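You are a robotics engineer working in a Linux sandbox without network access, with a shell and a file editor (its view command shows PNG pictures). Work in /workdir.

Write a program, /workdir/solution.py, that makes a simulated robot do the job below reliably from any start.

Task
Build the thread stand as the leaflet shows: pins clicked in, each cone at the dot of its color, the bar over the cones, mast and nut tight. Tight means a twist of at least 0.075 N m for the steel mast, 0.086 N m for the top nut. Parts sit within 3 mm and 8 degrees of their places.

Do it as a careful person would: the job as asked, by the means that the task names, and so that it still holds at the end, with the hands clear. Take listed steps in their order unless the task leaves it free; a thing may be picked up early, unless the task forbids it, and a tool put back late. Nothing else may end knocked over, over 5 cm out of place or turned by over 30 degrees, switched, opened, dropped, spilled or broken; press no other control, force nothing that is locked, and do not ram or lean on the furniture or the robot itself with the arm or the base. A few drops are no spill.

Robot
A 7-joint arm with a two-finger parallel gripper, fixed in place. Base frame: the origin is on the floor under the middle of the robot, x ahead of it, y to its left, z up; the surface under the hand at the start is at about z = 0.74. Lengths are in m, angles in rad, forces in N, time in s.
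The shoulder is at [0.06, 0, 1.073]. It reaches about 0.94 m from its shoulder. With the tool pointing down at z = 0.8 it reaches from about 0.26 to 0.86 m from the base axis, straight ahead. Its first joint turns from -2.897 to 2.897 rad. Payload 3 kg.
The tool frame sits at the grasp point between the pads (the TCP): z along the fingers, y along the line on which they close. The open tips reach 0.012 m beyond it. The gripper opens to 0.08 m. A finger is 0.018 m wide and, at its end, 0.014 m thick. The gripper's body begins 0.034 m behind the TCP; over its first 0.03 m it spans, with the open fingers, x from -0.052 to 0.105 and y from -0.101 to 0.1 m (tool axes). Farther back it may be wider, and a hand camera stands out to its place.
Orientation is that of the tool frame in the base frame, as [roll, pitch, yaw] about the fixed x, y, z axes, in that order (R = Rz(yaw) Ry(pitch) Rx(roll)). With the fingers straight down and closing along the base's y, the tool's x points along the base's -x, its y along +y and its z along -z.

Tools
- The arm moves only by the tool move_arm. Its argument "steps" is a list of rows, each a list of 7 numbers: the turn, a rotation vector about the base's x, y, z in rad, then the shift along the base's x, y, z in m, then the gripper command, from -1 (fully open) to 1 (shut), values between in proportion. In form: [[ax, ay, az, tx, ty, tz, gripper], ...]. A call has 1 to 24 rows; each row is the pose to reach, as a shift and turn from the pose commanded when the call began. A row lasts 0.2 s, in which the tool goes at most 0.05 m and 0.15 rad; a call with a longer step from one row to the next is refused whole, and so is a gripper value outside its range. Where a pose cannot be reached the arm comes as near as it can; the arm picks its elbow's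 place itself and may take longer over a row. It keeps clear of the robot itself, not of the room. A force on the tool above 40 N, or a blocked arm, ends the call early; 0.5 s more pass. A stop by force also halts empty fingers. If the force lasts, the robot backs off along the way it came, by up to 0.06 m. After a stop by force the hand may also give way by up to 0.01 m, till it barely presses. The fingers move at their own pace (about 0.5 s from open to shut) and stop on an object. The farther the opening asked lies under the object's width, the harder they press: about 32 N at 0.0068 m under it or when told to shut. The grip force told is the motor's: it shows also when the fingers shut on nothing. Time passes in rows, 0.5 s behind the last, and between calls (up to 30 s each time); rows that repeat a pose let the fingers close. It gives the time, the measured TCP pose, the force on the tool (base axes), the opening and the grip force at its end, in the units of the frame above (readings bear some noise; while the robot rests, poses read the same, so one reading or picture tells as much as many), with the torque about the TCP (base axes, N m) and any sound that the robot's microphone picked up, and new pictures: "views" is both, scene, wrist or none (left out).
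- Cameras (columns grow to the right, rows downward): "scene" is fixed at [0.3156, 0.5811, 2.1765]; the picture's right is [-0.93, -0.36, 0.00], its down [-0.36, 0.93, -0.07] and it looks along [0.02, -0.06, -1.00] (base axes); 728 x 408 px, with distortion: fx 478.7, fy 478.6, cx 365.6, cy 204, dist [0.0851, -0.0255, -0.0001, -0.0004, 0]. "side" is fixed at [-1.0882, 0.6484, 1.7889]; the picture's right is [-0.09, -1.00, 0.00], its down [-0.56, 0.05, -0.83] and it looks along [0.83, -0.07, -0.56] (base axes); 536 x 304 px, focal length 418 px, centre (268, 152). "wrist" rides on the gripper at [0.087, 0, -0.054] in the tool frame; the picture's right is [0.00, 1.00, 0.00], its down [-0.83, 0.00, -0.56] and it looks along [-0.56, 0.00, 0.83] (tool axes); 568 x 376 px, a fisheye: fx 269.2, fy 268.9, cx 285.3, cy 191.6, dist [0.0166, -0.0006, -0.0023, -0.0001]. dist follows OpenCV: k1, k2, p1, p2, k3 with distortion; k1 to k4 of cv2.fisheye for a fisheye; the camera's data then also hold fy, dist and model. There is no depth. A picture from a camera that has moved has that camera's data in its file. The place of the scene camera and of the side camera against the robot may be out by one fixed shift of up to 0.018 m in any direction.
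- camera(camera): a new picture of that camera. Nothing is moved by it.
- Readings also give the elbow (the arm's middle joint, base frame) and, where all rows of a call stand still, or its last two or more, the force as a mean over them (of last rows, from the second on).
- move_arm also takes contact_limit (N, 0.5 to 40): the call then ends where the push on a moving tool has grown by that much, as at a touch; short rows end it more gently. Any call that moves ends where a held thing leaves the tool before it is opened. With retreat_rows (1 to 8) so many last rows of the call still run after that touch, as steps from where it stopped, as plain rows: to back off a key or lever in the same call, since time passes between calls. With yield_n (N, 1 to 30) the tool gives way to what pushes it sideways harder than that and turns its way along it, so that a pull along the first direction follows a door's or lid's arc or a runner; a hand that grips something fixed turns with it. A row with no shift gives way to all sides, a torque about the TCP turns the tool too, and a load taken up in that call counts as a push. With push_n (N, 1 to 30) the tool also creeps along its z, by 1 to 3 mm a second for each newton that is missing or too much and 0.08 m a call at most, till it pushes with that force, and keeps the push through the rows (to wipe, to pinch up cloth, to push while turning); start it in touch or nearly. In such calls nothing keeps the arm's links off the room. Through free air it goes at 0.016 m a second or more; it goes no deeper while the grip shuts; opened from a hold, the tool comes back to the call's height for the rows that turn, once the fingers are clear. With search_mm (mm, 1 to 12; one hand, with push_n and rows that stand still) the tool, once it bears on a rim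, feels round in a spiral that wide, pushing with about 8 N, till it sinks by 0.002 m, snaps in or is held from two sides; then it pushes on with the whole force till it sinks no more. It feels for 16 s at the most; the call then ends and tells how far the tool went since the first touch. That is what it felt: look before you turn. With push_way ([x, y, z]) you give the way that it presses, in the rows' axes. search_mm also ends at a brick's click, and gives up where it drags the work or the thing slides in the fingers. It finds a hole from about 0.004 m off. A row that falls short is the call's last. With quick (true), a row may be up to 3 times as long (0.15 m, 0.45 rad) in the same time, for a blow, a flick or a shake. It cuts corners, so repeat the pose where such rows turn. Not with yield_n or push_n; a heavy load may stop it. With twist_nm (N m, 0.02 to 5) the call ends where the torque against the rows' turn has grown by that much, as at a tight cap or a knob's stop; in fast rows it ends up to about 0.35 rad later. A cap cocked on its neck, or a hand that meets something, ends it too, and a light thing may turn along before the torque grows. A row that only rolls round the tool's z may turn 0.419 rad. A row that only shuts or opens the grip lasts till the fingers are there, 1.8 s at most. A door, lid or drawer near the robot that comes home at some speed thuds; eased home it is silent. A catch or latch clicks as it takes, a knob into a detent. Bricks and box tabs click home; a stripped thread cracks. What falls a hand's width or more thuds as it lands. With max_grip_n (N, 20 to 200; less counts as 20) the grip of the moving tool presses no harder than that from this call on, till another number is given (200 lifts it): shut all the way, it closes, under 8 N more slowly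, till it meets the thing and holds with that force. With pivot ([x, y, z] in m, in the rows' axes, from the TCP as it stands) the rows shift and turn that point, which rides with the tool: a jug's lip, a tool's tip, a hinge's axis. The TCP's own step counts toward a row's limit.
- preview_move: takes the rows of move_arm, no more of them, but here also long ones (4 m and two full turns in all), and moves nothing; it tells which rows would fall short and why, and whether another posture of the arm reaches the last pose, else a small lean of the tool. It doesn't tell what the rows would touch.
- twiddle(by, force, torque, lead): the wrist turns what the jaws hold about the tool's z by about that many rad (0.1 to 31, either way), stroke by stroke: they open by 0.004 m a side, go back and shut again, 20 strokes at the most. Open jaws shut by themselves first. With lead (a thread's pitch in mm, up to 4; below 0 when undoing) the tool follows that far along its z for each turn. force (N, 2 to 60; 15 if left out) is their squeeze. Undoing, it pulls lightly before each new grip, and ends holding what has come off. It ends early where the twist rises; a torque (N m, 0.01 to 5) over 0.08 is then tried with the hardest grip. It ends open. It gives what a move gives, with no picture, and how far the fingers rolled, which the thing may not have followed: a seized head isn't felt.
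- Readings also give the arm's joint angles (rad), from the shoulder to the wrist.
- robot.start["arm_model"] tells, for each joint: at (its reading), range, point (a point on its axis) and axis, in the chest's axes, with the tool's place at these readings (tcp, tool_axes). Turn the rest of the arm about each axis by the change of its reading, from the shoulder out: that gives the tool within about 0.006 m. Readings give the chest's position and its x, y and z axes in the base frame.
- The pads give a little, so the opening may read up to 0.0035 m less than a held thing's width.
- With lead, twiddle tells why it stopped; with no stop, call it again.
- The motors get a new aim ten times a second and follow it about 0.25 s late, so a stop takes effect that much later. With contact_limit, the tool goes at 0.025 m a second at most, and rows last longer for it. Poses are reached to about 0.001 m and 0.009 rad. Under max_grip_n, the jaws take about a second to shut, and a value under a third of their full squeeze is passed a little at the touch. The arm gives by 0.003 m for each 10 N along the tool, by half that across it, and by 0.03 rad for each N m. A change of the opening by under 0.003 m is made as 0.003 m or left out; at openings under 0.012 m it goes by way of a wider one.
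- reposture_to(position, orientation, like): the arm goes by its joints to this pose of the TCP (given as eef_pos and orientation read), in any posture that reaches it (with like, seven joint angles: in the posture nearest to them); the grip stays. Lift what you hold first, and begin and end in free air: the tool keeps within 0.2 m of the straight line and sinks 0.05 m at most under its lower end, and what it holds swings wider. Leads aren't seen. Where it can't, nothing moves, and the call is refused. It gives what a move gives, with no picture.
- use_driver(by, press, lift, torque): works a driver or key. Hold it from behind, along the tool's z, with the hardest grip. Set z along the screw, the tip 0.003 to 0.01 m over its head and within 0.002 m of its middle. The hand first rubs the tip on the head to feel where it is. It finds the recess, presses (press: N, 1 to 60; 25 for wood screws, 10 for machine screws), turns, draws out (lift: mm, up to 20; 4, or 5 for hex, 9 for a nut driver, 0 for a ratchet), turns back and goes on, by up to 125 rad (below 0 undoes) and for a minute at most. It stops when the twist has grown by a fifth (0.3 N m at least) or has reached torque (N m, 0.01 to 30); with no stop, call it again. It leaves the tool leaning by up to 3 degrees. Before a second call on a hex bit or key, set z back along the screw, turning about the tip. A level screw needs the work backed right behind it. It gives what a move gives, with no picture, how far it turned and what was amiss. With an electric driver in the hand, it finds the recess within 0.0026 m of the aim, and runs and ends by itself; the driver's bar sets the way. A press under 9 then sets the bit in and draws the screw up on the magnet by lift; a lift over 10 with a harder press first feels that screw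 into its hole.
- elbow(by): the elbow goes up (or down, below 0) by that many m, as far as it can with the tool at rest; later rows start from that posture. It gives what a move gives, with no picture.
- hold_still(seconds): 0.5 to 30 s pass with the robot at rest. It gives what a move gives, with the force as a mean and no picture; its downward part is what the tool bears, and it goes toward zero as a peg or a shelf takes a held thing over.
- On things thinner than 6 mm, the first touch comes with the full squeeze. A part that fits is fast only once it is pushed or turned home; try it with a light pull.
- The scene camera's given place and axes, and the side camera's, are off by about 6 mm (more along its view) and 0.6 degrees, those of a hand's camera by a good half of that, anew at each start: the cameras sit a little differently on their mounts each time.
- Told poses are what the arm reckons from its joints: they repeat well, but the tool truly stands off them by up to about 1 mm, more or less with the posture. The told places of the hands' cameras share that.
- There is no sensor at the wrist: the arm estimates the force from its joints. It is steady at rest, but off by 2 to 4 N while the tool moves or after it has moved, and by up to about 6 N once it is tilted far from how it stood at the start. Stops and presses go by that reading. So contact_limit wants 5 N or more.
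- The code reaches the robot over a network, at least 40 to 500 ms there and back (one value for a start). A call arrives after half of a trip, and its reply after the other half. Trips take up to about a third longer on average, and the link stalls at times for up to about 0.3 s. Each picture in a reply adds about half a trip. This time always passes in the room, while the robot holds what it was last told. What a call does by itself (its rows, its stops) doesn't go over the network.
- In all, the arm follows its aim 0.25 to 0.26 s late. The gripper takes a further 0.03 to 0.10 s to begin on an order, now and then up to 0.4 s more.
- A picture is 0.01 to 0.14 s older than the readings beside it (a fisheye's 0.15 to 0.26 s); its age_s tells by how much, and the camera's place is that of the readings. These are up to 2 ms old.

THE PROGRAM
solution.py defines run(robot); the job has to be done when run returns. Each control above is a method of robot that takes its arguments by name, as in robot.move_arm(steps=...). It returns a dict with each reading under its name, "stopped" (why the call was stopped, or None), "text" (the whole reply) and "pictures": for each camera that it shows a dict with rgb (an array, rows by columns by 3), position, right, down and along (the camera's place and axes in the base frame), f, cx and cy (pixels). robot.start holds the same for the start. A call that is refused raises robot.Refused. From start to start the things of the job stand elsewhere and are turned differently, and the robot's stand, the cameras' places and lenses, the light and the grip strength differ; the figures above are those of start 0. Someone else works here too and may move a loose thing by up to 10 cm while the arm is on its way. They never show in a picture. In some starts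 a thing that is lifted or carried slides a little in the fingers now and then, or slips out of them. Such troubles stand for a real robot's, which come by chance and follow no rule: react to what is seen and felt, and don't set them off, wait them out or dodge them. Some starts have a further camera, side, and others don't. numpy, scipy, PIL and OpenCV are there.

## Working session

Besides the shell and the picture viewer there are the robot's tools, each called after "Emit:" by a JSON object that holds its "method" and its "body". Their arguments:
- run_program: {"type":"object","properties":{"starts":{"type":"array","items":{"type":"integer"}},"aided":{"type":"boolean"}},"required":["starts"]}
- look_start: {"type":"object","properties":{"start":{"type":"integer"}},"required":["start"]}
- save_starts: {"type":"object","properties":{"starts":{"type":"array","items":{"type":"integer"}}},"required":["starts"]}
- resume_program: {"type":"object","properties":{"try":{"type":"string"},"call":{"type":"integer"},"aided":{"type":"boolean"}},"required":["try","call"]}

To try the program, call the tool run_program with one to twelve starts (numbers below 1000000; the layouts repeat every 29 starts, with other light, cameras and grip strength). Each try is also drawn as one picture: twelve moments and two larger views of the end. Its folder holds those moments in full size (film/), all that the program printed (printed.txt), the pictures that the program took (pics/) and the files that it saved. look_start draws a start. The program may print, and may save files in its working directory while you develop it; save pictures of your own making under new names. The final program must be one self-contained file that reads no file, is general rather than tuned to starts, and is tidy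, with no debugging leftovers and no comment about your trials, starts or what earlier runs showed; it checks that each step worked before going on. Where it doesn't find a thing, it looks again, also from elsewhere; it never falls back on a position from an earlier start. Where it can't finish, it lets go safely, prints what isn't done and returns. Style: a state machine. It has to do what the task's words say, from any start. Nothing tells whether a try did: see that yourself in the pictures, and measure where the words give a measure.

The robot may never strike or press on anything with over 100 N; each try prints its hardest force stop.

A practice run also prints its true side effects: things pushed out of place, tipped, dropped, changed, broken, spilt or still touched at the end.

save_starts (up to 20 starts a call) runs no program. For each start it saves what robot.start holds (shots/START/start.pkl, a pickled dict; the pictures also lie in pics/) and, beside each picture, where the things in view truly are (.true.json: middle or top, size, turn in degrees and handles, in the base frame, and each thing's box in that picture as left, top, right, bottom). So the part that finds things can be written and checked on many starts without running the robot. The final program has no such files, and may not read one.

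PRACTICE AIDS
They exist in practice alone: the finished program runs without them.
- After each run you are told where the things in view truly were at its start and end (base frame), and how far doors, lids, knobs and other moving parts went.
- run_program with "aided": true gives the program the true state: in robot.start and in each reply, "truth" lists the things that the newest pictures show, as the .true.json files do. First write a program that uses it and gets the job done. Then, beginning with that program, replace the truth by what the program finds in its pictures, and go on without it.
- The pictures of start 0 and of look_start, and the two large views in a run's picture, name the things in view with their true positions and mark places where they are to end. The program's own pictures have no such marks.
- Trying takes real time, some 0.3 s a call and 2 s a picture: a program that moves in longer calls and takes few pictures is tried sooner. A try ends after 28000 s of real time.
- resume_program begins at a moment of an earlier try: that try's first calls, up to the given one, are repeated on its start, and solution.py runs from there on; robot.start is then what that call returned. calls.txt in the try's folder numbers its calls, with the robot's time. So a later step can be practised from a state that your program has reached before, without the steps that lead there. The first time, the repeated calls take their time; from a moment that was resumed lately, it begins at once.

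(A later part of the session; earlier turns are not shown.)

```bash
            self.read(self.robot.reposture_to(position=self.reply["eef_pos"], orientation=self.reply["orientation"],
                                              like=like.tolist()))
        except self.robot.Refused:
            self.raise_elbow()
        self.aim_at_reading()
'''
open(A,'w').write(s)
E
rm src/g_build.py; cat > src/g_scene.py <<'E'

# ---------------------------------------------------------------- what is where

class Scene:
    """The map of the table, and what the pictures say about it."""

    def __init__(self):
        self.mount = np.zeros(6)    # the camera's calibration
        self.table = self.white = self.dots = None      # colours
        self.base = self.rack = self.leaflet = None
        self.loose = []             # parts that are still to be taken, and the spare cones
        self.fitted = []            # (kind, station) of what is on the base
        self.missed = []            # things that a single view failed to show
        self.ground = []            # places where things have stood, and so there is table

    def open_places(self, kind):
        return sorted((x for x in PLACES[kind] if (kind, x) not in self.fitted), key=abs)

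    @property
    def step(self):
        """The kind of part that the leaflet asks for next."""
        return next((kind for kind in ORDER if self.open_places(kind)), None)

    def seated(self, kind, station):
        return Thing(kind, self.base.at(station), self.base.yaw, HANDLING[kind].seat)

    def things(self, but=None, but_station=None):
        standing = [thing for thing in (self.base, self.rack, self.leaflet, *self.loose) if thing and thing is not but]
        return standing + [self.seated(kind, x) for kind, x in self.fitted if x != but_station]

    def obstacles(self, but=None, but_station=None):
        return cloud(self.things(but, but_station))

    def candidates(self, kind, station):
        """The loose parts that would do for the station."""
        things = [thing for thing in self.loose if thing.kind == kind]
        if kind != "cone" or not things:
            return things
        best = min(things, key=lambda cone: colour_gap(cone.colour, self.dots[station]))
        return [best] if colour_gap(best.colour, self.dots[station]) < 0.3 else []

    # ---- the base

    def landmarks(self):
        """The points by which the base can be told."""
        holes = [lift(self.base.at(x), PLATE) for x in self.open_places("pin")]
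        return holes + [lift(self.base.at(x, DOT_OFFSET), PLATE) for x in STATIONS]

    def marks(self, view, base, reach):
        return base_marks(view, base, reach, self.open_places("pin"))

    def track_base(self, view):
        """Brings the base's place up to date from the marks in the view. False if they aren't there."""
        marks = self.marks(view, self.base, 0.006)
        fitted = fit_rigid(self.base, marks)
        shifts = np.array([xy - self.base.at(*own) for own, xy in marks]).reshape(-1, 2)
        DBG('  base', len(marks), ((fitted.xy - self.base.xy) * 1e3, np.degrees(wrap(fitted.yaw - self.base.yaw))) if fitted else (shifts * 1e3).round(1).tolist())
        if fitted:
            self.base = fitted
        elif len(marks) >= 2 and np.ptp(shifts, axis=0).max() < 0.0015:
            self.base.xy = self.base.xy + shifts.mean(0)
        else:
            return False
        return True

    def measure_base(self, views, base):
        for reach in (0.012, 0.004):
            base = base and fit_rigid(base, [mark for view in views for mark in self.marks(view, base, reach)])
        return base

    def find_base(self, views):
        base = find_long(Plan(views, PLATE), "base", least=0.08)
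        return base and orient_base(views, base)

    def calibrate(self, views, base):
        calibration = calibrate(views, base, self.mount)
        if not calibration:
            raise Setback("the camera could not be calibrated on the base")
        self.mount, self.base = calibration
        self.white = plate_colour(views, self.base, 0.09, 0.03)
        self.dots = {x: plate_colour(views, self.base, x, DOT_OFFSET) - self.white for x in STATIONS}

    # ---- the other things

    def map(self, views):
        """Finds everything on the table anew."""
        base = self.measure_base(views, self.base) or self.measure_base(views, self.find_base(views))
        if not base:
            raise Setback("the base is not to be seen")
        self.base = base
        self.leaflet = find_long(Plan(views, TABLE), "leaflet", [base]) or self.leaflet
        self.rack = find_long(Plan(views, TABLE + HEIGHT["rack"] / 2), "rack") or self.rack
        bar = find_long(Plan(views, TABLE + HEIGHT["bar"]), "bar", [base]) if self.open_places("bar") else None
        self.loose = [bar] if bar else []
        if self.rack and self.open_places("pin"):
            self.rack, rods = find_rods(views, self.rack, bool(self.open_places("mast")))
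            self.loose += rods
        large = [thing for thing in (base, self.rack, self.leaflet, bar) if thing]
        for kind in ("cone", "pad", "holder", "nut"):
            margin = RADIUS[kind] + (0.002 if kind == "pad" else -0.006)
            for thing in find_round(views, kind):
                crowded = any(np.linalg.norm(thing.xy - other.xy) < RADIUS[other.kind] + 0.008
                              for other in self.loose if other.kind in SIGHT_HEIGHT)
                if not crowded and not any(other.covers(thing.xy, margin) for other in large):
                    self.loose.append(thing)
        for thing in self.loose:
            if thing.kind == "cone":
                thing.colour = yarn_colour(views, thing) - self.white
        self.ground += [thing.xy for thing in self.things()]
        self.account_for_fallen(views)

    def account_for_fallen(self, views):
        """A part that fell may have slid down a pin; a pad may also lie askew on something."""
        kind = self.step
        if kind not in ("pad", "holder", "cone"):
            return
        for x in self.open_places(kind):
            if kind != "cone" or not self.candidates(kind, x):
                if sum(self.sits(view, kind, x) for view in views) >= 2:
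                    self.fitted.append((kind, x))
        if len(self.candidates("pad", None)) < len(self.open_places("pad")):
            pad = find_felt(views, [thing for thing in self.things() if thing.kind in ("pad", "cone", "nut")])
            self.loose += [pad] if pad else []

    def sits(self, view, kind, station):
        """Whether the view shows a part of this kind in its place on the base."""
        part = self.seated(kind, station)
        if kind in ROD_IN_RACK:
            evidence = rod_evidence([view], part.xy[None], RADIUS[kind], PLATE + 0.015, part.top - 0.025)[0]
            DBG('  rod stands', evidence)
            return True
        if kind == "bar":
            return self.bar_skew(view) is not None
        if kind == "pad":
            xy = find_spot(view, part.xy, part.foot + 0.004, RADIUS["pad"], 0.008, REDNESS)
        elif kind == "holder":
            toward = unit(view.position[:2] - part.xy)
            flank = view.sample(lift(part.xy + 0.008 * np.array([turn2(a) @ toward for a in (-1.2, -0.6, 0, 0.6, 1.2)]), part.top))
            DBG('  holder', (flank - self.white).round(2).tolist())
            return bool(np.all(flank[:, 2] < 0.3) and np.median(flank[:, 0]) < self.white[0] - 0.15)
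        else:
            xy = measure_round(view, part)
        DBG('  sits', None if xy is None else (xy - part.xy) * 1e3)
        return xy is not None and np.linalg.norm(xy - part.xy) < 0.003

    def bar_skew(self, view):
        """How far the bar on the mast is turned from the row of cones, or None if it doesn't show there."""
        for turn in (0.0, 0.1, -0.1, 0.2, -0.2, 0.3, -0.3):
            bar = Thing("bar", self.base.xy, self.base.yaw + turn, HANDLING["bar"].seat)
            bar = fit_rigid(bar, bar_marks(view, bar, 0.008))
            if bar and np.linalg.norm(bar.xy - self.base.xy) < 0.004:
                return wrap(bar.yaw - self.base.yaw)
        return None

    def shows(self, view, point, thing):
        return faces(view, point) and in_sight(view.position, point, self.obstacles(but=thing), 0.02)

    def gone(self, view, thing):
        """Whether the view shows that the thing is no longer where the map has it."""
        if thing.kind in SIGHT_HEIGHT:
            return (faces(view, lift(thing.xy + 0.03 * circle(8), thing.top))
                    and self.shows(view, lift(thing.xy, thing.top), thing)
                    and measure_round(view, thing) is None and not sightings(view, thing.kind, thing.xy, 0.008))
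        if thing.kind == "bar":
            places = thing.at(np.array([-0.135, -0.09, 0.09, 0.135]))
        elif thing.kind == "rack":
            places = thing.at(0.095 * np.array([1, 1, -1, -1]), 0.018 * np.array([1, -1, -1, 1]))
        else:
            return False
        shown = [point for point in lift(places, thing.top) if self.shows(view, point, thing)]
        return len(shown) >= 2 and (material(thing.kind, view.sample(np.array(shown))) < 0.1).sum() >= 2

    def check(self, view):
        """Raises a setback if something has been moved, unless a survey has already disproved that."""
        for thing in self.things():
            disproved = any(np.linalg.norm(thing.xy - other.xy) < 0.012 for other in self.missed)
            if thing.foot == TABLE and not disproved and self.gone(view, thing):
                self.missed.append(thing)
                raise Setback(f"a {thing.kind} is no longer where it was")

    def free_spots(self, thing):
        """Places on the table with room round them for the thing, the nearest first."""
        hull = cv2.convexHull(np.array(self.ground, np.float32))
        steps = np.arange(-0.4, 0.4, 0.02)
        spots = [xy for xy in np.dstack(np.meshgrid(steps, steps)).reshape(-1, 2) + thing.xy
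                 if cv2.pointPolygonTest(hull, xy.tolist(), False) > 0]
        others = self.obstacles(but=thing)
        free = [xy for xy in spots if room(xy, others) > RADIUS[thing.kind] + 0.022]
        return sorted(free, key=lambda xy: np.linalg.norm(xy - thing.xy))
E
python3 - <<'E'
def sub(f,a,b):
    s=open(f).read(); assert s.count(a)==1,(f,a,s.count(a)); open(f,'w').write(s.replace(a,b))
sub('/workdir/src/c_find.py','def find_long(plan, kind, avoid=()):','def find_long(plan, kind, avoid=(), least=0.25):')
sub('/workdir/src/c_find.py','best, found = 0.25, None','best, found = least, None')
sub('/workdir/src/e_plan.py','def cylinder_gap(','''def room(xy, obstacles):
    """How far the nearest obstacle is from a place, seen from above."""
    return (np.linalg.norm(obstacles[:, :2] - xy, axis=1) - obstacles[:, 3]).min()


def cylinder_gap(''')
E
cat > src/h_build.py <<'E'

# ---------------------------------------------------------------- the job

class State(Enum):
    EXPLORE = auto()
    SURVEY = auto()
    CHOOSE = auto()
    DRAG = auto()
    INSPECT = auto()
    PICK = auto()
    CARRY = auto()
    FIT = auto()
    TIGHTEN = auto()
    VERIFY = auto()
    ALIGN = auto()
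    SET_DOWN = auto()
    RECOVER = auto()
    FINISH = auto()
    END = auto()


@dataclass
class Job:
    """One part on its way: to a station on the base, or (station None) to a handier spot on the table."""
    thing: Thing
    station: float
    pick: Pose
    place: Pose


def best_of(options):
    """Of some pairs (merit, choice), the one with the highest merit; (0, None) if there are none."""
    return max(options, key=lambda option: option[0], default=(0.0, None))


class Builder:
    SURVEY_HEIGHT, LOOK_HEIGHT = 1.12, 1.05
    WIDEST_AZIMUTH = 2.05
    MOST_SETBACKS = 7           # in a row, with no part fitted in between

    def __init__(self, robot):
        self.arm = Arm(robot)
        self.planner = Planner(robot.start)
        self.scene = Scene()
        self.scene.table = table_colour(robot.start["pictures"]["wrist"])
        self.span = None            # the azimuths between which the table lies
        self.job = self.load = None
        self.first_hold = None      # the rows that a pad covered in the picture when it was taken
        self.bar_skew = self.bar_aim = 0.0
        self.setbacks = 0

    def run(self, state=State.EXPLORE):
        while state is not State.END:
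            CHECKPOINT(self, state)
            try:
                state = getattr(self, state.name.lower())()
            except (Setback, self.arm.robot.Refused) as setback:
                print(f"{state.name.lower()}: {setback}")
                self.setbacks += 1
                state = State.END if state is State.FINISH else State.RECOVER
        left = [f"{len(self.scene.open_places(kind))} x {kind}" for kind in ORDER if self.scene.open_places(kind)]
        print("Not done: " + ", ".join(left) if left else "The stand is built.")

    # ---- going

    def holding(self):
        if self.load.kind == "pad":
            return self.arm.reply["grasp_force"] > 0.8
        return self.arm.width > HANDLING[self.load.kind].width - 0.005

    def check_hold(self):
        if self.load and not self.holding():
            self.arm.line(rest=4)
            if not self.holding():
                kind, self.load = self.load.kind, None
                raise Setback(f"the {kind} slipped out of the fingers")

    def travel(self, goal, **options):
        for _ in range(3):
            legs = self.planner.route(self.arm.pose, goal, self.scene.obstacles(), self.arm.opening, self.load)
            stopped = self.arm.follow(legs, **options)
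            self.check_hold()
            if not stopped:
                return
            if stopped == Arm.FELL_SHORT:
                self.unwind()
            elif "left the tool" not in stopped:
                break
        raise Setback(f"stopped on the way ({stopped})")

    def rise(self):
        """Goes straight up as far as the arm reaches, then to where it is above everything."""
        pose = self.arm.pose
        z = max(pose.position[2], self.SURVEY_HEIGHT + (HANDLING[self.load.kind].hold_at if self.load else 0.0))
        self.arm.line(self.planner.ceiling(pose, z).position, step=0.02, contact_limit=30)
        high = self.planner.within_reach(pose.at_height(z))
        if high:
            self.arm.line(high.position, step=0.02)
        return self.arm.position[2] > z - 0.03

    def unwind(self):
        """Gives the joints room again."""
        DBG('   ** unwind', self.arm.joints)
        if self.rise():
            self.arm.straighten(self.planner.polar(self.arm.position)[1])
        DBG('   ** unwound', self.arm.joints)

    # ---- looking

    def view(self):
        return View(self.arm.reply["pictures"]["wrist"], self.scene.mount, self.scene.table,
                    0.0 if self.load else self.arm.width)

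    def look_from(self, pose):
        if pose is None:
            raise Setback("no free place to look from")
        self.travel(pose, views="wrist")
        return self.view()

    def viewpoint(self, point, grip, z, slant, aside=0.0):
        return self.planner.viewpoint(point, grip, z, slant, aside, self.scene.obstacles(), self.arm.opening, self.load)

    def viewpoints(self, centre, points, grip, z, obstacles):
        """Poses near the grip that look at the centre, those first that have the most of the points in view."""
        options = []
        for turn, slant, aside in itertools.product((0, 0.7, -0.7, 1.5, -1.5), (0.3, 0.55), (0, 0.07, -0.07)):
            pose = self.viewpoint(centre, replace(grip, yaw=grip.yaw + turn), z, slant, aside)
            if pose and self.planner.suits(pose):
                seen = sum(would_see(pose, point, obstacles, self.load) for point in points)
                options.append((seen - 0.8 * abs(turn) - 3 * abs(aside) - slant, pose))
        return [pose for _, pose in sorted(options, key=lambda option: -option[0])]

    def lookout(self, azimuth, outer=False):
        azimuth = np.clip(azimuth, -self.WIDEST_AZIMUTH, self.WIDEST_AZIMUTH)
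        return Pose(self.planner.cartesian(0.73 if outer else 0.46, azimuth, self.SURVEY_HEIGHT),
                    azimuth, 0.0 if outer else -0.15)

    def pan(self, start, end, step, outer):
        """Views from an arc of lookouts, which are other ones after each setback."""
        count = int(abs(end - start) / step) + 2 + self.setbacks % 3
        return [self.look_from(self.lookout(azimuth, outer)) for azimuth in np.linspace(start, end, count)]

    # ---- states: getting to know the table

    def explore(self):
        """Follows the table to both its ends, finds the base and calibrates the camera on it."""
        def has_table(view, azimuth):
            line = np.array([self.planner.cartesian(radius, azimuth, TABLE) for radius in np.arange(0.4, 0.85, 0.01)])
            return (np.abs(view.sample(line)[:, 1:]).max(1) < 0.12).sum() >= 8

        scene, step = self.scene, 0.33 - 0.04 * (self.setbacks % 3)
        self.arm.line(lift(self.arm.position[:2], self.SURVEY_HEIGHT))
        first = self.planner.polar(self.arm.position)[1]
        inner = {first: self.look_from(self.lookout(first))}
        for way in (step, -step):
            azimuth = first
            while azimuth * np.sign(way) < self.WIDEST_AZIMUTH - 0.15 and has_table(inner[azimuth], azimuth + way):
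                azimuth += way
                inner[azimuth] = self.look_from(self.lookout(azimuth))
        scene.table = np.median([table_colour(view.picture) for view in inner.values()], 0)
        self.span = min(inner), max(inner)
        views = [View(view.picture, scene.mount, scene.table) for view in inner.values()]
        views += self.pan(*self.span, 0.25, outer=True)

        base = scene.find_base(views)
        if not base:
            raise Setback("the base is not to be seen")
        centre, azimuth = lift(base.xy, PLATE), self.planner.polar(base.xy)[1]
        for turn, tilt, slant in ((-1.4, 0, 0.3), (0, 0, 0.3), (1.5, 0, 0.3), (1.5, -0.35, 0.6), (3.0, 0, 0.3)):
            views.append(self.look_from(self.viewpoint(centre, Pose(centre, azimuth + turn, tilt), 1.04, slant)))
        scene.calibrate(views, base)
        DBG('mount', scene.mount[:3] * 1e3, np.degrees(scene.mount[3:]), 'views', len(views), 'az', np.degrees(self.span))
        scene.map(views)
        SURVEYED(self)
        return State.CHOOSE

    def survey(self):
        """Looks over the whole table again."""
        self.arm.opening = 0.08
        low, high = self.span
        self.scene.map(self.pan(high, low, 0.33, outer=False) + self.pan(low, high, 0.25, outer=True))
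        SURVEYED(self)
        return State.CHOOSE

    # ---- states: deciding

    def pick_grips(self, thing, xy):
        """The ways to hold the thing where it stands, or would stand, at xy."""
        handling = HANDLING[thing.kind]
        yaws = thing.yaw + np.array([0, np.pi]) if thing.kind == "bar" else Planner.YAWS
        return self.planner.grips(lift(xy, thing.foot + handling.hold_at), yaws,
                                  self.scene.obstacles(but=thing), handling.opening, 0.04)

    def place_grips(self, kind, station):
        handling, base = HANDLING[kind], self.scene.base
        yaws = base.yaw + (np.array([0, np.pi]) if kind == "bar" else Planner.YAWS)
        return self.planner.grips(lift(base.at(station), handling.release + handling.hold_at), yaws,
                                  self.scene.obstacles(but_station=station), handling.opening,
                                  handling.entry - handling.release + 0.022, 1.5 if kind in THREAD_PITCH else 0.0)

    @staticmethod
    def match(thing, station, picks, places):
        """The best job that takes the thing and leaves it with the hand at one and the same tilt."""
        lean_cost = 2.0 if thing.kind in THREAD_PITCH else 0.3
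        return best_of((a * b / (1 + lean_cost * abs(pick.tilt)), Job(thing, station, pick, place))
                       for (a, pick), (b, place) in zip(picks, places))

    def choose(self):
        """Settles which part goes where next, and how the hand stands at both ends."""
        scene, kind = self.scene, self.scene.step
        if kind is None:
            return State.FINISH
        stations = scene.open_places(kind)
        things = list(dict.fromkeys(thing for x in stations for thing in scene.candidates(kind, x)))
        if not things:
            raise Setback(f"no {kind} is to be seen")
        for thing in things:
            if kind == "pad" and thing.foot > TABLE and self.plan_drag(thing):
                return State.DRAG
        things = [thing for thing in things if kind != "pad" or thing.foot == TABLE]
        picks = {thing: self.pick_grips(thing, thing.xy) for thing in things}
        places = {x: self.place_grips(kind, x) for x in stations}
        jobs = {(thing, x): self.match(thing, x, picks[thing], places[x])
                for x in stations for thing in scene.candidates(kind, x) if thing in picks}
        pairings = itertools.permutations(things + [None] * (len(stations) - len(things)), len(stations))
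        chosen = max(([jobs[pair] for pair in zip(pairing, stations) if pair in jobs] for pairing in pairings),
                     key=lambda chosen: sum(np.log(1 + 1000 * merit) for merit, _ in chosen))
        merit, self.job = next((option for option in chosen if option[0] > 0.25), best_of(chosen))
        if merit <= 0.25 and kind in SIGHT_HEIGHT:
            for thing in things:
                if self.plan_relay(thing, picks[thing], merit):
                    return State.INSPECT
                if kind == "pad" and self.plan_drag(thing):
                    return State.DRAG
        if merit == 0:
            raise Setback(f"the hand has no room to take a {kind} to its place")
        CHOSEN(self, merit)
        return State.INSPECT

    def handy_spots(self, thing):
        return [xy for xy in self.scene.free_spots(thing)
                if 0.42 < self.planner.polar(xy)[0] < 0.76 and np.linalg.norm(xy - thing.xy) > 0.03]

    def plan_relay(self, thing, picks, to_beat):
        """Plans to set the thing down at a spot where it can be taken anew, with the hand upright."""
        upright = int(np.abs(Planner.TILTS).argmin())
        if best_of(picks)[0] < to_beat + 0.15 or picks[upright][0] > 0.6:
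            return False
        for xy in self.handy_spots(thing)[:60:4]:
            places = self.pick_grips(thing, xy)
            merit, job = self.match(thing, None, picks, places)
            if merit > to_beat + 0.1 and places[upright][0] > 0.6:
                self.job = job
                CHOSEN(self, merit)
                return True
        return False

    def plan_drag(self, pad):
        """Plans to slide a pad with the fingertips to a spot where it can be taken."""
        beneath = [thing for thing in self.scene.things(but=pad) if pad.foot > TABLE and thing.kind != "leaflet"
                   and thing.top < pad.top + 0.004]
        obstacles = self.scene.obstacles(but=pad)
        walls = obstacles[obstacles[:, 2] > max([thing.top for thing in beneath], default=0.0)]
        needed = min(RADIUS["pad"] + 0.003, room(pad.xy, walls) - 0.001)
        spots = [xy for xy in self.handy_spots(pad)
                 if all(room(place, walls) > needed for place in np.linspace(pad.xy, xy, 12))]
        shifts = [lift(xy - pad.xy, TABLE - pad.foot) * [1, 1, 0] for xy in spots[:30:3]]
        for inset in (0.0, 0.012):
            touch = pad.xy - inset * heading(self.planner.polar(pad.xy)[1])
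            stroke = self.planner.stroke(lift(touch, pad.top), shifts, obstacles)
            if stroke:
                self.job = Job(pad, None, *stroke)
                CHOSEN(self, -1)
                return True
        return False

    # ---- states: fetching a part

    def drag(self):
        """Puts the fingertips on a pad and slides it along."""
        arm, pad, start, end = self.arm, self.job.thing, self.job.pick, self.job.place
        arm.opening = 0.0
        view = self.look_from(self.viewpoint(lift(pad.xy, pad.top), start, pad.top + 0.10, 0.4))
        if (view.sample(lift(pad.xy + 0.013 * circle(8), pad.top))[:, 2] < 0.4).sum() > 2:
            raise Setback("the pad is no longer where it was")
        self.scene.loose.remove(pad)
        arm.raise_elbow()
        self.travel(start.at_height(start.position[2] + 0.025))
        arm.line(start.position - 0.014 * UP, step=0.003, contact_limit=5)
        DBG('  touch', (arm.position - start.position) * 1e3, arm.reply['stopped'])
        arm.line(lift(end.position[:2], arm.aim[2]), step=0.006, push_n=6, push_way=[0, 0, -1], views="wrist")
        DBG('  dragged', (arm.position - end.position) * 1e3, arm.reply['stopped'], arm.reply['ft_force'], PIC())
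        arm.shift(0.03, step=0.01)
        return State.SURVEY

    def inspect(self):
        """Looks whether the part and what stands round it are still there, and measures its place."""
        thing, grip = self.job.thing, self.job.pick
        self.arm.opening = HANDLING[thing.kind].opening
        is_rod = thing.kind in ROD_IN_RACK
        point = lift(thing.xy, np.mean(ROD_IN_RACK[thing.kind][1:]) if is_rod else thing.top)
        views = [self.look_from(self.viewpoint(point, grip, self.LOOK_HEIGHT, 0.35 if is_rod else 0.3, aside))
                 for aside in ((0.09, -0.09) if is_rod else (0.0,))]
        self.scene.check(views[-1])
        self.arm.raise_elbow()
        before = thing.xy
        if is_rod:
            xy, evidence = find_rod(views, thing.xy, *ROD_IN_RACK[thing.kind])
            DBG('  rod', round(evidence, 2))
            xy = xy if evidence > 0.35 else None
        elif thing.kind == "bar":
            bar = fit_rigid(thing, bar_marks(views[0], thing, 0.008))
            xy = bar and bar.xy
            if bar:
                self.job.pick = replace(grip, yaw=grip.yaw + wrap(bar.yaw - thing.yaw))
                thing.yaw = bar.yaw
        else:
            slant = 0.55 - 0.12 * (self.setbacks % 3)
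            xy = measure_round(self.look_from(self.viewpoint(point, grip, thing.top + 0.06, slant)), thing)
        if xy is None:
            raise Setback(f"the {thing.kind} is no longer where it was")
        thing.xy = xy
        self.job.pick = replace(self.job.pick, position=lift(xy, grip.position[2]))
        DBG('  seen', (xy - before) * 1e3)
        return State.PICK

    def still_there(self, view, thing):
        """A last glance from just above the part."""
        if thing.kind == "bar":
            return bool(bar_marks(view, thing, 0.003))
        if thing.kind in ROD_IN_RACK:
            return True
        rim = lift(thing.xy + 0.02 * circle(8), thing.top)
        return not view.project(rim)[1].all() or measure_round(view, thing, 0.004) is not None

    def pick(self):
        """Comes down round the part, shuts the jaws on it and lifts it clear."""
        arm, thing, grip = self.arm, self.job.thing, self.job.pick
        handling, depth = HANDLING[thing.kind], grip.position[2]
        above = max(thing.top + 0.024, depth + 0.02)
        self.scene.loose.remove(thing)
        there = self.still_there(self.look_from(self.planner.within_reach(grip.at_height(above))), thing)
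        DBG('  there', there, PIC())
        if not there and self.setbacks < 2:
            raise Setback(f"the {thing.kind} is no longer where it was")
        heights = [above - 0.007, (above + depth) / 2 - 0.003, depth + 0.003, depth]
        arm.steer(np.zeros(3), thing.xy, grip.axes, heights, contact_limit=7)
        DBG('  at', (arm.position - grip.position) * 1e3, SWIVEL(self))
        if np.linalg.norm(arm.position - grip.position) > 0.0025:
            raise Setback(f"the fingers did not get round the {thing.kind}")
        arm.set_jaws(handling.squeeze)
        arm.set_jaws(handling.squeeze, rest=14 if thing.kind == "pad" else 0, views="wrist")
        DBG('  grip', arm.width, arm.reply['grasp_force'], PIC())
        if abs(arm.width - handling.width) > 0.004:
            raise Setback(f"the jaws did not get hold of the {thing.kind}")
        up = unit(arm.axes[2] * [1, 0, 1])
        level = arm.axes.T @ lift(thing.xy - arm.position[:2], 0.0) * [1, 0, 1]
        self.load = Load(thing.kind, level - up * (arm.position[2] - thing.foot),
                         np.column_stack([np.cross([0, 1, 0], up), [0, 1, 0], up]))
        views = [self.view()]
        for _ in range(2):
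            stopped = arm.shift(depth + 0.036 - arm.position[2], step=0.006, contact_limit=20, views="wrist")
            views.append(self.view())
            self.check_hold()
            if not stopped:
                self.first_hold = felt_rows(views) if thing.kind == "pad" else None
                return State.SET_DOWN if self.job.station is None else State.CARRY
        raise Setback(f"the {thing.kind} did not come up")

    def upright(self, yaw, position):
        """The pose at which the load hangs upright."""
        up = self.load.axes[:, 2]
        return Pose(position, yaw, np.arctan2(-up[0], -up[2]))

    def carry(self):
        """Takes the part over its place, looks where the base is now and how the part sits in the hand."""
        scene, job, handling = self.scene, self.job, HANDLING[self.load.kind]
        grip = self.upright(job.place.yaw, job.place.position)
        low = handling.entry + handling.hold_at + 0.03
        centre = lift(scene.base.at(job.station), PLATE)
        for pose in self.viewpoints(centre, scene.landmarks(), grip, max(low, 1.02), scene.obstacles())[:7:3]:
            arrival = self.look_from(pose)
            if scene.track_base(arrival):
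                break
        else:
            raise Setback("the base is no longer where it was")
        DBG('  arrive', PIC(), self.arm.width)
        self.arm.raise_elbow()
        over = self.look_from(self.planner.within_reach(replace(grip, position=lift(scene.base.at(job.station), low))))
        scene.track_base(over)
        if self.load.kind == "pad":
            slide = np.abs(felt_rows([arrival, over]) - self.first_hold).max()
            DBG('  felt', self.first_hold, felt_rows([arrival, over]))
            if slide > 5 + 3 * self.setbacks:
                raise Setback("the pad has slid in the fingers")
        return State.FIT

    # ---- states: fitting it

    @property
    def foot(self):
        """Where the underside of the load is."""
        return self.arm.position + self.arm.axes @ self.load.foot

    def lower(self, z):
        """Lowers the load's underside to z, or till it bears on something; mere rubbing does not stop it."""
        for _ in range(5):
            before = self.foot[2]
            stopped = self.arm.shift(z - before, step=0.003, rest=1, contact_limit=6)
            self.check_hold()
            if not stopped or before - self.foot[2] < 0.0015 or self.foot[2] < z + 0.002:
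                break

    def press(self, force, rows, **options):
        self.arm.line(rest=rows, push_n=force, push_way=[0, 0, -1], **options)
        self.check_hold()

    def put_on(self, xy, axes, entry, goal):
        """Lowers the load onto the pin or into the hole at xy, and feels for it if it lands beside."""
        heights = entry + np.array([0.020, 0.013, 0.008, 0.005, 0.0025])
        self.arm.steer(self.load.foot, xy, axes, heights, contact_limit=7)
        self.check_hold()
        DBG('  over', (self.foot - lift(xy, entry)) * 1e3, SWIVEL(self))
        self.lower(goal)
        DBG('  lowered', (self.foot - lift(xy, entry)) * 1e3)
        if self.foot[2] > entry - 0.0025 > goal and self.load.kind != "pad":
            self.press(8, 3, search_mm=4 + min(self.setbacks, 2))
            DBG('  search', (self.foot - lift(xy, entry)) * 1e3, self.arm.reply['stopped'])
            self.lower(goal)

    def let_go(self):
        opening, self.load = HANDLING[self.load.kind].opening, None
        self.arm.set_jaws(opening)
        self.arm.aim_at_reading()

    def fit(self):
        """Brings the part down to its seat or onto its thread."""
        kind, place = self.load.kind, self.job.place
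        handling = HANDLING[kind]
        yaw = place.yaw
        if kind == "bar":
            yaw += wrap(2 * (self.scene.base.yaw - yaw)) / 2
        self.arm.sounds = ""
        self.put_on(self.scene.base.at(self.job.station), self.upright(yaw, place.position).axes, handling.entry,
                    handling.release - (0.003 if handling.release == handling.seat else 0.0))
        if kind in THREAD_PITCH:
            short = self.foot[2] - handling.seat - THREAD_LENGTH
        elif kind in ("pin", "pad"):
            short = self.foot[2] - handling.entry + 0.007
        else:
            short = self.foot[2] - handling.release
        if short > 0.004:
            raise Setback(f"the {kind} did not go down to its place")
        if kind in THREAD_PITCH:
            return State.TIGHTEN
        if kind == "pin":
            self.click_in()
        self.let_go()
        return State.VERIFY

    def click_in(self):
        for force in (25, 30, 30):
            self.press(force, 7)
            DBG('  press', force, self.arm.sounds, (self.foot[2] - HANDLING['pin'].seat) * 1e3)
            if "snap" in self.arm.sounds or "click" in self.arm.sounds:
                return
        raise Setback("the pin did not click in")

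    def screw_down(self, kind):
        """Turns the part in the jaws until it is tight. Returns how far its thread went in."""
        turned = 0.0
        for _ in range(5):
            rolled, tight = self.arm.twiddle(20, THREAD_PITCH[kind])
            DBG('  twiddle', self.arm.position[2], rolled, self.arm.reply.get('heard'), self.arm.reply['stopped'])
            turned += rolled
            if tight:
                break
        self.draw_off(kind)
        if not tight:
            raise Setback(f"the {kind} did not come tight")
        return turned / (2 * np.pi) * THREAD_PITCH[kind] / 1000

    def draw_off(self, kind):
        """Takes the open hand up from a screwed part and turns the wrist back to the middle of its range."""
        self.arm.set_jaws(HANDLING[kind].opening)
        self.arm.line(self.planner.ceiling(self.arm.pose, self.scene.seated(kind, 0.0).top + 0.035).position, step=0.015)
        self.arm.turn_about(self.arm.aim[:2], self.arm.joints[6] + 0.4)

    def tighten(self):
        """Starts the thread with a quarter turn, then screws the part down until it is tight."""
        arm, kind = self.arm, self.load.kind
        arm.turn_about(self.foot[:2], -np.pi / 2, push_n=5, push_way=[0, 0, -1])
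        self.check_hold()
        height = self.foot[2] - HANDLING[kind].seat
        DBG('  quarter', height * 1e3, arm.reply['stopped'])
        if abs(self.job.pick.tilt) > 0.01:
            self.let_go()
            arm.steer(np.zeros(3), self.scene.base.xy, pointing(arm.pose.yaw), [arm.position[2]] * 3)
        self.load = None
        self.scene.fitted.append((kind, 0.0))
        try:
            travel = self.screw_down(kind)
        finally:
            self.scene.fitted.pop()
        if travel < THREAD_LENGTH / 2:
            raise Setback(f"the {kind} jammed before it was down")
        return State.VERIFY

    def verify(self):
        """Looks whether the part sits where it should, if need be from several sides."""
        scene, kind, station = self.scene, self.job.thing.kind, self.job.station
        scene.fitted.append((kind, station))
        part, grip = scene.seated(kind, station), Pose(self.arm.position, self.arm.pose.yaw)
        if kind in ("bar", "nut"):
            centre, z = lift(part.xy, 0.90), 1.12
            points = [lift(part.at(x), part.top) for x in STATIONS]
        else:
            centre, z = lift(part.xy, PLATE), self.LOOK_HEIGHT
            points = list(lift(part.xy + 1.3 * RADIUS[kind] * circle(6), part.top if kind != "mast" else 0.85))
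        poses = self.viewpoints(centre, 2 * points + scene.landmarks(), grip, z, scene.obstacles(but_station=station))
        for pose in poses[:7:3]:
            view = self.look_from(pose)
            scene.track_base(view)
            skew = scene.bar_skew(view) if kind in ("bar", "nut") else 0.0
            if scene.sits(view, kind, station) and skew is not None:
                break
        else:
            scene.fitted.pop()
            raise Setback(f"the {kind} does not show in its place")
        DBG('  done', PIC(), self.arm.reply['time_s'], 'skew %.1f' % np.degrees(skew) if skew else '')
        self.bar_skew = skew
        if abs(skew) > np.radians(3 if kind == "bar" else 6):
            scene.fitted.pop()
            return State.ALIGN
        self.setbacks = 0
        scene.check(view)
        return State.CHOOSE

    def reach_round(self, thing, xy, yaw):
        """Brings the open hand down round a part that is on the mast."""
        handling = HANDLING[thing.kind]
        z = thing.foot + handling.hold_at
        self.arm.opening = handling.opening
        self.travel(Pose(lift(xy, z + 0.04), yaw))
        if self.arm.steer(np.zeros(3), xy, pointing(yaw), [z + 0.02, z + 0.008, z], contact_limit=7):
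            raise Setback(f"the fingers did not get round the {thing.kind}")

    def align(self):
        """Turns the bar over the cones. A nut that is on is eased for that, and tightened again."""
        arm, scene, kind = self.arm, self.scene, self.job.thing.kind
        self.setbacks += 1
        if self.setbacks > 3:
            print("The bar does not stay over the cones.")
            return State.FINISH
        nut, bar = scene.seated("nut", 0.0), scene.seated("bar", 0.0)
        azimuth = self.planner.polar(nut.xy)[1]
        if kind == "nut":
            self.bar_aim -= self.bar_skew / 2
            self.reach_round(nut, nut.xy, azimuth)
            arm.set_jaws(0.0)
            arm.turn_about(nut.xy, 1.5)
            self.draw_off("nut")
        bar.yaw += self.bar_skew
        yaw = azimuth + 1.0 + wrap(2 * (bar.yaw - azimuth - 1.0)) / 2
        self.reach_round(bar, bar.xy - 0.032 * heading(yaw), yaw)
        arm.set_jaws(0.0, max_grip_n=20)
        arm.turn_about(bar.xy, self.bar_aim - self.bar_skew)
        arm.line(rest=2)
        arm.set_jaws(HANDLING["bar"].opening, max_grip_n=200)
        if kind == "nut":
            self.reach_round(nut, nut.xy, azimuth)
            self.screw_down("nut")
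        return State.VERIFY

    # ---- states: when something has gone wrong

    def set_down(self):
        """Stands the load on its new spot, or back where it came from."""
        job, thing = self.job, self.job.thing
        rest = job.place if job.station is None else job.pick
        rest = self.upright(rest.yaw, rest.position)
        entry = RACK if thing.kind in ROD_IN_RACK else TABLE
        self.travel(self.planner.within_reach(rest.at_height(entry + HANDLING[thing.kind].hold_at + 0.03)))
        self.put_on(rest.position[:2], rest.axes, entry, thing.foot - 0.0005)
        if self.foot[2] > max(entry - 0.01, thing.foot + 0.012):
            raise Setback(f"the {thing.kind} could not be set down")
        thing.xy = self.foot[:2]
        self.let_go()
        self.scene.loose.append(thing)
        self.rise()
        return State.SURVEY if self.setbacks else State.CHOOSE

    def recover(self):
        """Frees the hand and goes back to looking."""
        if self.load and not self.holding():
            self.load = None
        if self.setbacks > self.MOST_SETBACKS + bool(self.load):
            return State.FINISH
        if self.load:
            self.rise()
            return State.SET_DOWN
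        if self.job and self.arm.opening < HANDLING[self.job.thing.kind].opening:
            self.arm.set_jaws(HANDLING[self.job.thing.kind].opening)
        self.unwind()
        return State.SURVEY if self.scene.dots else State.EXPLORE

    def finish(self):
        """Lets go of whatever is still held, where it bears on something, and takes the hand clear."""
        if self.load:
            self.lower(TABLE)
            self.let_go()
        self.rise()
        self.arm.opening = 0.08
        self.travel(self.lookout(self.planner.polar(self.arm.position)[1]))
        return State.END


def run(robot):
    Builder(robot).run()
E
python3 - <<'E'
def sub(f,a,b):
    s=open(f).read(); assert s.count(a)==1,(f,a,s.count(a)); open(f,'w').write(s.replace(a,b))
P='/workdir/src/e_plan.py'
sub(P,'''    def route(self''','''    def ceiling(self, pose, z):
        """The pose, raised straight toward z as far as the arm reaches."""
        heights = [*np.arange(pose.position[2], z, 0.01), z]
        return pose.at_height(max([pose.position[2]] + [h for h in heights if self.posture(pose.at_height(h))]))

    def route(self''')
sub(P,'''            steps = np.arange(pose.position[2], z, 0.01)
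            top = z if self.posture(pose.at_height(z)) else max(
                [pose.position[2]] + [step for step in steps if self.posture(pose.at_height(step))])
            radius, azimuth = self.polar(pose.position)
            return [pose.at_height(top),
''','''            radius, azimuth = self.polar(pose.position)
            return [self.ceiling(pose, z),
''')
Z='/workdir/src/z_debug.py'
s=open(Z).read(); s=s[:s.index('\n_FAILS = {}')]
s=s.replace("line = unit(po[0] - b","line = unit(po.wrist - b").replace('_CL = [Thing,','_CL = [Scene, Thing,')
s=s.replace("if 'short' in o['text'] or 'left the tool' in o['text'] and 'contact_limit' in k: DBG('   !!', _N[0], n, o['text'][:330].replace('\\n', ' | '))","if 'out of reach' in o['text']: DBG('   !!', _N[0], n, 'out of reach', o['joint angles'])\n            if 'left the tool' in o['text'] and 'contact_limit' in k: DBG('   !!', _N[0], n, 'left tool in touch move')")
s+='''
def SURVEYED(b):
    c = b.scene
    DBG('survey', PIC(), *[f"{t.kind[:4]}({t.xy[0]:.3f},{t.xy[1]:.3f}" + (f",{np.degrees(t.yaw):.0f})" if t.yaw else f",z{t.foot:.3f})" if t.foot > 0.741 else ")") for t in c.things()[:3] + c.loose])
def CHOSEN(b, merit):
    j = b.job; az = b.planner.polar
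    DBG(f'== {j.thing.kind} {j.station} from {j.thing.xy.round(3)} r {az(j.thing.xy)[0]:.2f} tilt {np.degrees(j.pick.tilt):.0f} merit {merit:.2f} rel {np.degrees(wrap(j.pick.yaw - az(j.thing.xy)[1])):.0f} -> {np.degrees(wrap(j.place.yaw - az(j.place.position)[1])):.0f}', j.place.position[:2] if j.station is None else '')
'''
open(Z,'w').write(s)
E
cd /workdir; dev/build.sh
cat > dev/dry.py <<'E'
"""dry run: kinematic robot, perfect sight; layouts from the first survey line of runs. usage: dry.py [-v] [-j SEED] layouts"""
import sys,re,time; sys.path.insert(0,'/workdir/dev')
from data import *
from scipy.spatial.transform import Rotation as R
S=load_src(); LOG=[]
S.DBG=lambda *a:LOG.append(' '.join(map(str,a))) if str(a[0]).startswith(('==','   **')) else None
S.print=lambda *a:LOG.append('>>> '+' '.join(map(str,a))); S.SWIVEL=lambda b:''
def layouts():
    L={}
    for f in sorted(glob.glob('/workdir/runs/*/debug.txt')):
        t=open(f).read(); m=re.search(r'^mount.*\nsurvey (.*)$',t,re.M)
        if m: L[int(f.split('start')[1].split('/')[0])%29]=m.group(1)
    return L
class Robot:
    Refused=KeyError
    def __init__(s,n):
        s.start=pickle.load(open(f'/workdir/shots/{n}/start.pkl','rb')); s.p=np.array(s.start['eef_pos']); s.r=R.from_euler('xyz',s.start['orientation']); s.t=0; s.w=0.08; s.worst=(1,None)
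    def rep(s,**k):
        B=s.B; az=B.planner.polar(s.p)[1]; y=s.r.as_matrix()[:,1]
        return {'eef_pos':s.p.tolist(),'orientation':s.r.as_euler('xyz').tolist(),'gripper_width':s.w,'grasp_force':5,'joint angles':[az,0,0,0,0,0,B.planner.roll(az-np.arctan2(-y[0],y[1]))],'stopped':None,'text':'','time_s':s.t,'heard':'snap','ft_force':[0,0,0],**k}
    def move_arm(s,steps,**k):
        a=np.array(steps); assert len(a)<=24; d=np.diff(np.vstack([np.zeros(6),a[:,:6]]),axis=0); assert np.linalg.norm(d[:,3:],axis=1).max()<0.05
        s.p=s.p+a[-1,3:6]; s.r=R.from_rotvec(a[-1,:3])*s.r; s.t+=0.2*len(a)+0.5; w=(1-a[-1,6])*0.04
        s.w=max(w,S.HANDLING[s.B.job.thing.kind].width) if s.B.job else w
        return s.rep()
    def elbow(s,by): return s.rep()
    def reposture_to(s,**k): return s.rep()
    def twiddle(s,**k): return s.rep(**{'stopped':'torque asked for','fingers rolled':30})
def make(n,line,seed=None):
    rb=Robot(n); B=S.Builder(rb); rb.B=B; c=B.scene; T=truth(n)
    full={k[:4]:k for k in list(S.HEIGHT)+['leaflet']}
    for k,v in re.findall(r'(\w+)\(([^)]*)\)',line):
        v=[float(x) for x in v.split(',') if x[0]!='z']; t=S.Thing(full[k],np.array(v[:2]),np.radians(v[2]) if len(v)>2 else 0.0,0.746 if k in('pin','mast') else S.TABLE)
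        if k in('base','rack','leaf'): setattr(c,t.kind,t)
        else: c.loose.append(t)
    c.dots={}
    for i,col in enumerate(('yellow','green','red','blue')): c.dots[S.STATIONS[i]]=np.r_[0,S.heading(i)]
    for t in c.loose:
        if t.kind=='cone':
            t.colour=np.zeros(3)
            for i,col in enumerate(('yellow','green','red','blue')):
                if any(u['name'].startswith(col) and np.linalg.norm(t.xy-u['centre'][:2])<0.01 for u in T): t.colour=c.dots[S.STATIONS[i]]
    c.ground=[t.xy for t in c.things()]; az=[B.planner.polar(x)[1] for x in c.ground]; B.span=min(az),max(az)
    if seed is not None:
        g=np.random.default_rng(seed*100+n)
        for t in c.loose:
            if t.kind in S.SIGHT_HEIGHT:
                for _ in range(5):
                    xy=t.xy+g.uniform(0,0.1)*S.heading(g.uniform(0,6.3))
                    if S.room(xy,c.obstacles(but=t))>S.RADIUS[t.kind]+0.02 and 0.33<B.planner.polar(xy)[0]<0.87: t.xy=xy; break
    return B
class V:
    def sample(s,p): return np.ones(p.shape)
S.Builder.view=lambda s:V(); S.Scene.check=lambda s,v:None; S.Scene.track_base=lambda s,v:True; S.Scene.sits=lambda *a:True; S.Scene.bar_skew=lambda s,v:0.0
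S.Builder.still_there=lambda *a:True; S.measure_round=lambda v,t,*a:t.xy; S.find_rod=lambda v,xy,*a:(xy,1); S.bar_marks=lambda v,b,r:[((x,0),b.at(x)) for x in S.STATIONS]; S.felt_rows=lambda v:np.zeros(2)
def _map(c,views):
    B=CUR[0]; j=B.job
    if j and j.thing not in c.loose and (j.thing.kind,j.station) not in c.fitted:
        if j.station is None: j.thing.xy=j.thing.xy+(j.place.position-j.pick.position)[:2]; j.thing.foot=S.TABLE
        c.loose.append(j.thing)
S.Scene.map=_map; CUR=[0]
if __name__=='__main__':
    a=sys.argv[1:]; verbose='-v' in a; seed=None
    if '-j' in a: i=a.index('-j'); seed=int(a[i+1]); del a[i:i+2]
    L=layouts()
    for n in [int(x) for x in a if x!='-v'] or sorted(L):
        LOG.clear(); B=CUR[0]=make(n,L[n],seed); t=time.time(); B.run(S.State.CHOOSE)
        m=[float(x) for l in LOG for x in re.findall(r'merit (\d\S+)',l)]
        print(n,f'robot {B.arm.robot.t:.0f}s cpu {time.time()-t:.0f}s least merit {min(m):.2f}',LOG[-1]); seen=set()
        for i,l in enumerate(LOG[:-1]):
            if verbose or (l.startswith('>>>') or ' None ' in l) and l not in seen:
                seen.add(l); print('    ',(LOG[i-1][:75]+' ' if l.startswith('>>>') else '')+l)
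E
(python3 dev/dry.py 0 1 2 3 4 9 > /tmp/d1.txt 2>&1 &) ; python3 dev/dry.py 11 12 17 19 25 27 > /tmp/d2.txt 2>&1; sleep 45; cat /tmp/d1.txt /tmp/d2.txt | cut -c1-170
```

```text
1883 solution.py
Still running in the background as job /tmp/bash_jobs.1000/a54d98137855 (pid 3421).
```

```bash
cd /workdir; cat /tmp/bash_jobs.1000/a54d98137855/stdout | tail -50; echo ---; cat /tmp/d1.txt | tail -40; echo; cat /tmp/d2.txt | tail -40; ps aux | grep dry.py | head
```

```text
1883 solution.py
0 robot 663s cpu 67s least merit 0.59 >>> Not done: 1 x pad, 4 x holder, 4 x cone, 1 x bar, 1 x nut
     == pad 0.125 from [-0.07  0.64] r 0.65 tilt 0 merit 0.87 rel 18 -> -36  >>> choose: the hand has no room to take a pad to its place
1 robot 859s cpu 108s least merit 0.43 >>> The stand is built.
2 robot 807s cpu 85s least merit 0.63 >>> Not done: 1 x holder, 4 x cone, 1 x bar, 1 x nut
     == holder 0.125 from [0.66 0.39] r 0.71 tilt -25 merit 0.68 rel -63 -> -52  >>> choose: the hand has no room to take a holder to its place
3 robot 833s cpu 108s least merit 0.38 >>> The stand is built.
4 robot 846s cpu 106s least merit 0.28 >>> The stand is built.
9 robot 1033s cpu 113s least merit 0.60 >>> Not done: 1 x bar, 1 x nut
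     == cone 0.125 from [0.75 0.33] r 0.77 tilt 0 merit 0.92 rel 25 -> -33  >>> choose: the hand has no room to take a bar to its place
11 robot 592s cpu 67s least merit 0.72 >>> Not done: 1 x pad, 4 x holder, 4 x cone, 1 x bar, 1 x nut
     == pad 0.125 from [0.21 0.66] r 0.67 tilt 8 merit 0.85 rel -17 -> -35  >>> choose: the hand has no room to take a pad to its place
12 robot 857s cpu 108s least merit 0.54 >>> The stand is built.
17 robot 861s cpu 107s least merit 0.61 >>> The stand is built.
19 robot 847s cpu 111s least merit 0.21 >>> The stand is built.
25 robot 854s cpu 87s least merit 0.59 >>> The stand is built.
27 robot 1047s cpu 101s least merit 0.38 >>> Not done: 1 x bar, 1 x nut
     == cone 0.125 from [0.77 0.41] r 0.82 tilt 16 merit 0.83 rel 10 -> -66  >>> choose: the hand has no room to take a bar to its place
---
0 robot 663s cpu 67s least merit 0.59 >>> Not done: 1 x pad, 4 x holder, 4 x cone, 1 x bar, 1 x nut
     == pad 0.125 from [-0.07  0.64] r 0.65 tilt 0 merit 0.87 rel 18 -> -36  >>> choose: the hand has no room to take a pad to its place
1 robot 859s cpu 108s least merit 0.43 >>> The stand is built.
2 robot 807s cpu 85s least merit 0.63 >>> Not done: 1 x holder, 4 x cone, 1 x bar, 1 x nut
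     == holder 0.125 from [0.66 0.39] r 0.71 tilt -25 merit 0.68 rel -63 -> -52  >>> choose: the hand has no room to take a holder to its place
3 robot 833s cpu 108s least merit 0.38 >>> The stand is built.
4 robot 846s cpu 106s least merit 0.28 >>> The stand is built.
9 robot 1033s cpu 113s least merit 0.60 >>> Not done: 1 x bar, 1 x nut
     == cone 0.125 from [0.75 0.33] r 0.77 tilt 0 merit 0.92 rel 25 -> -33  >>> choose: the hand has no room to take a bar to its place

11 robot 592s cpu 67s least merit 0.72 >>> Not done: 1 x pad, 4 x holder, 4 x cone, 1 x bar, 1 x nut
     == pad 0.125 from [0.21 0.66] r 0.67 tilt 8 merit 0.85 rel -17 -> -35  >>> choose: the hand has no room to take a pad to its place
12 robot 857s cpu 108s least merit 0.54 >>> The stand is built.
17 robot 861s cpu 107s least merit 0.61 >>> The stand is built.
19 robot 847s cpu 111s least merit 0.21 >>> The stand is built.
25 robot 854s cpu 87s least merit 0.59 >>> The stand is built.
27 robot 1047s cpu 101s least merit 0.38 >>> Not done: 1 x bar, 1 x nut
     == cone 0.125 from [0.77 0.41] r 0.82 tilt 16 merit 0.83 rel 10 -> -66  >>> choose: the hand has no room to take a bar to its place
agent     3474  0.0  0.0   4320  2644 ?        S    21:20   0:00 grep dry.py
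```

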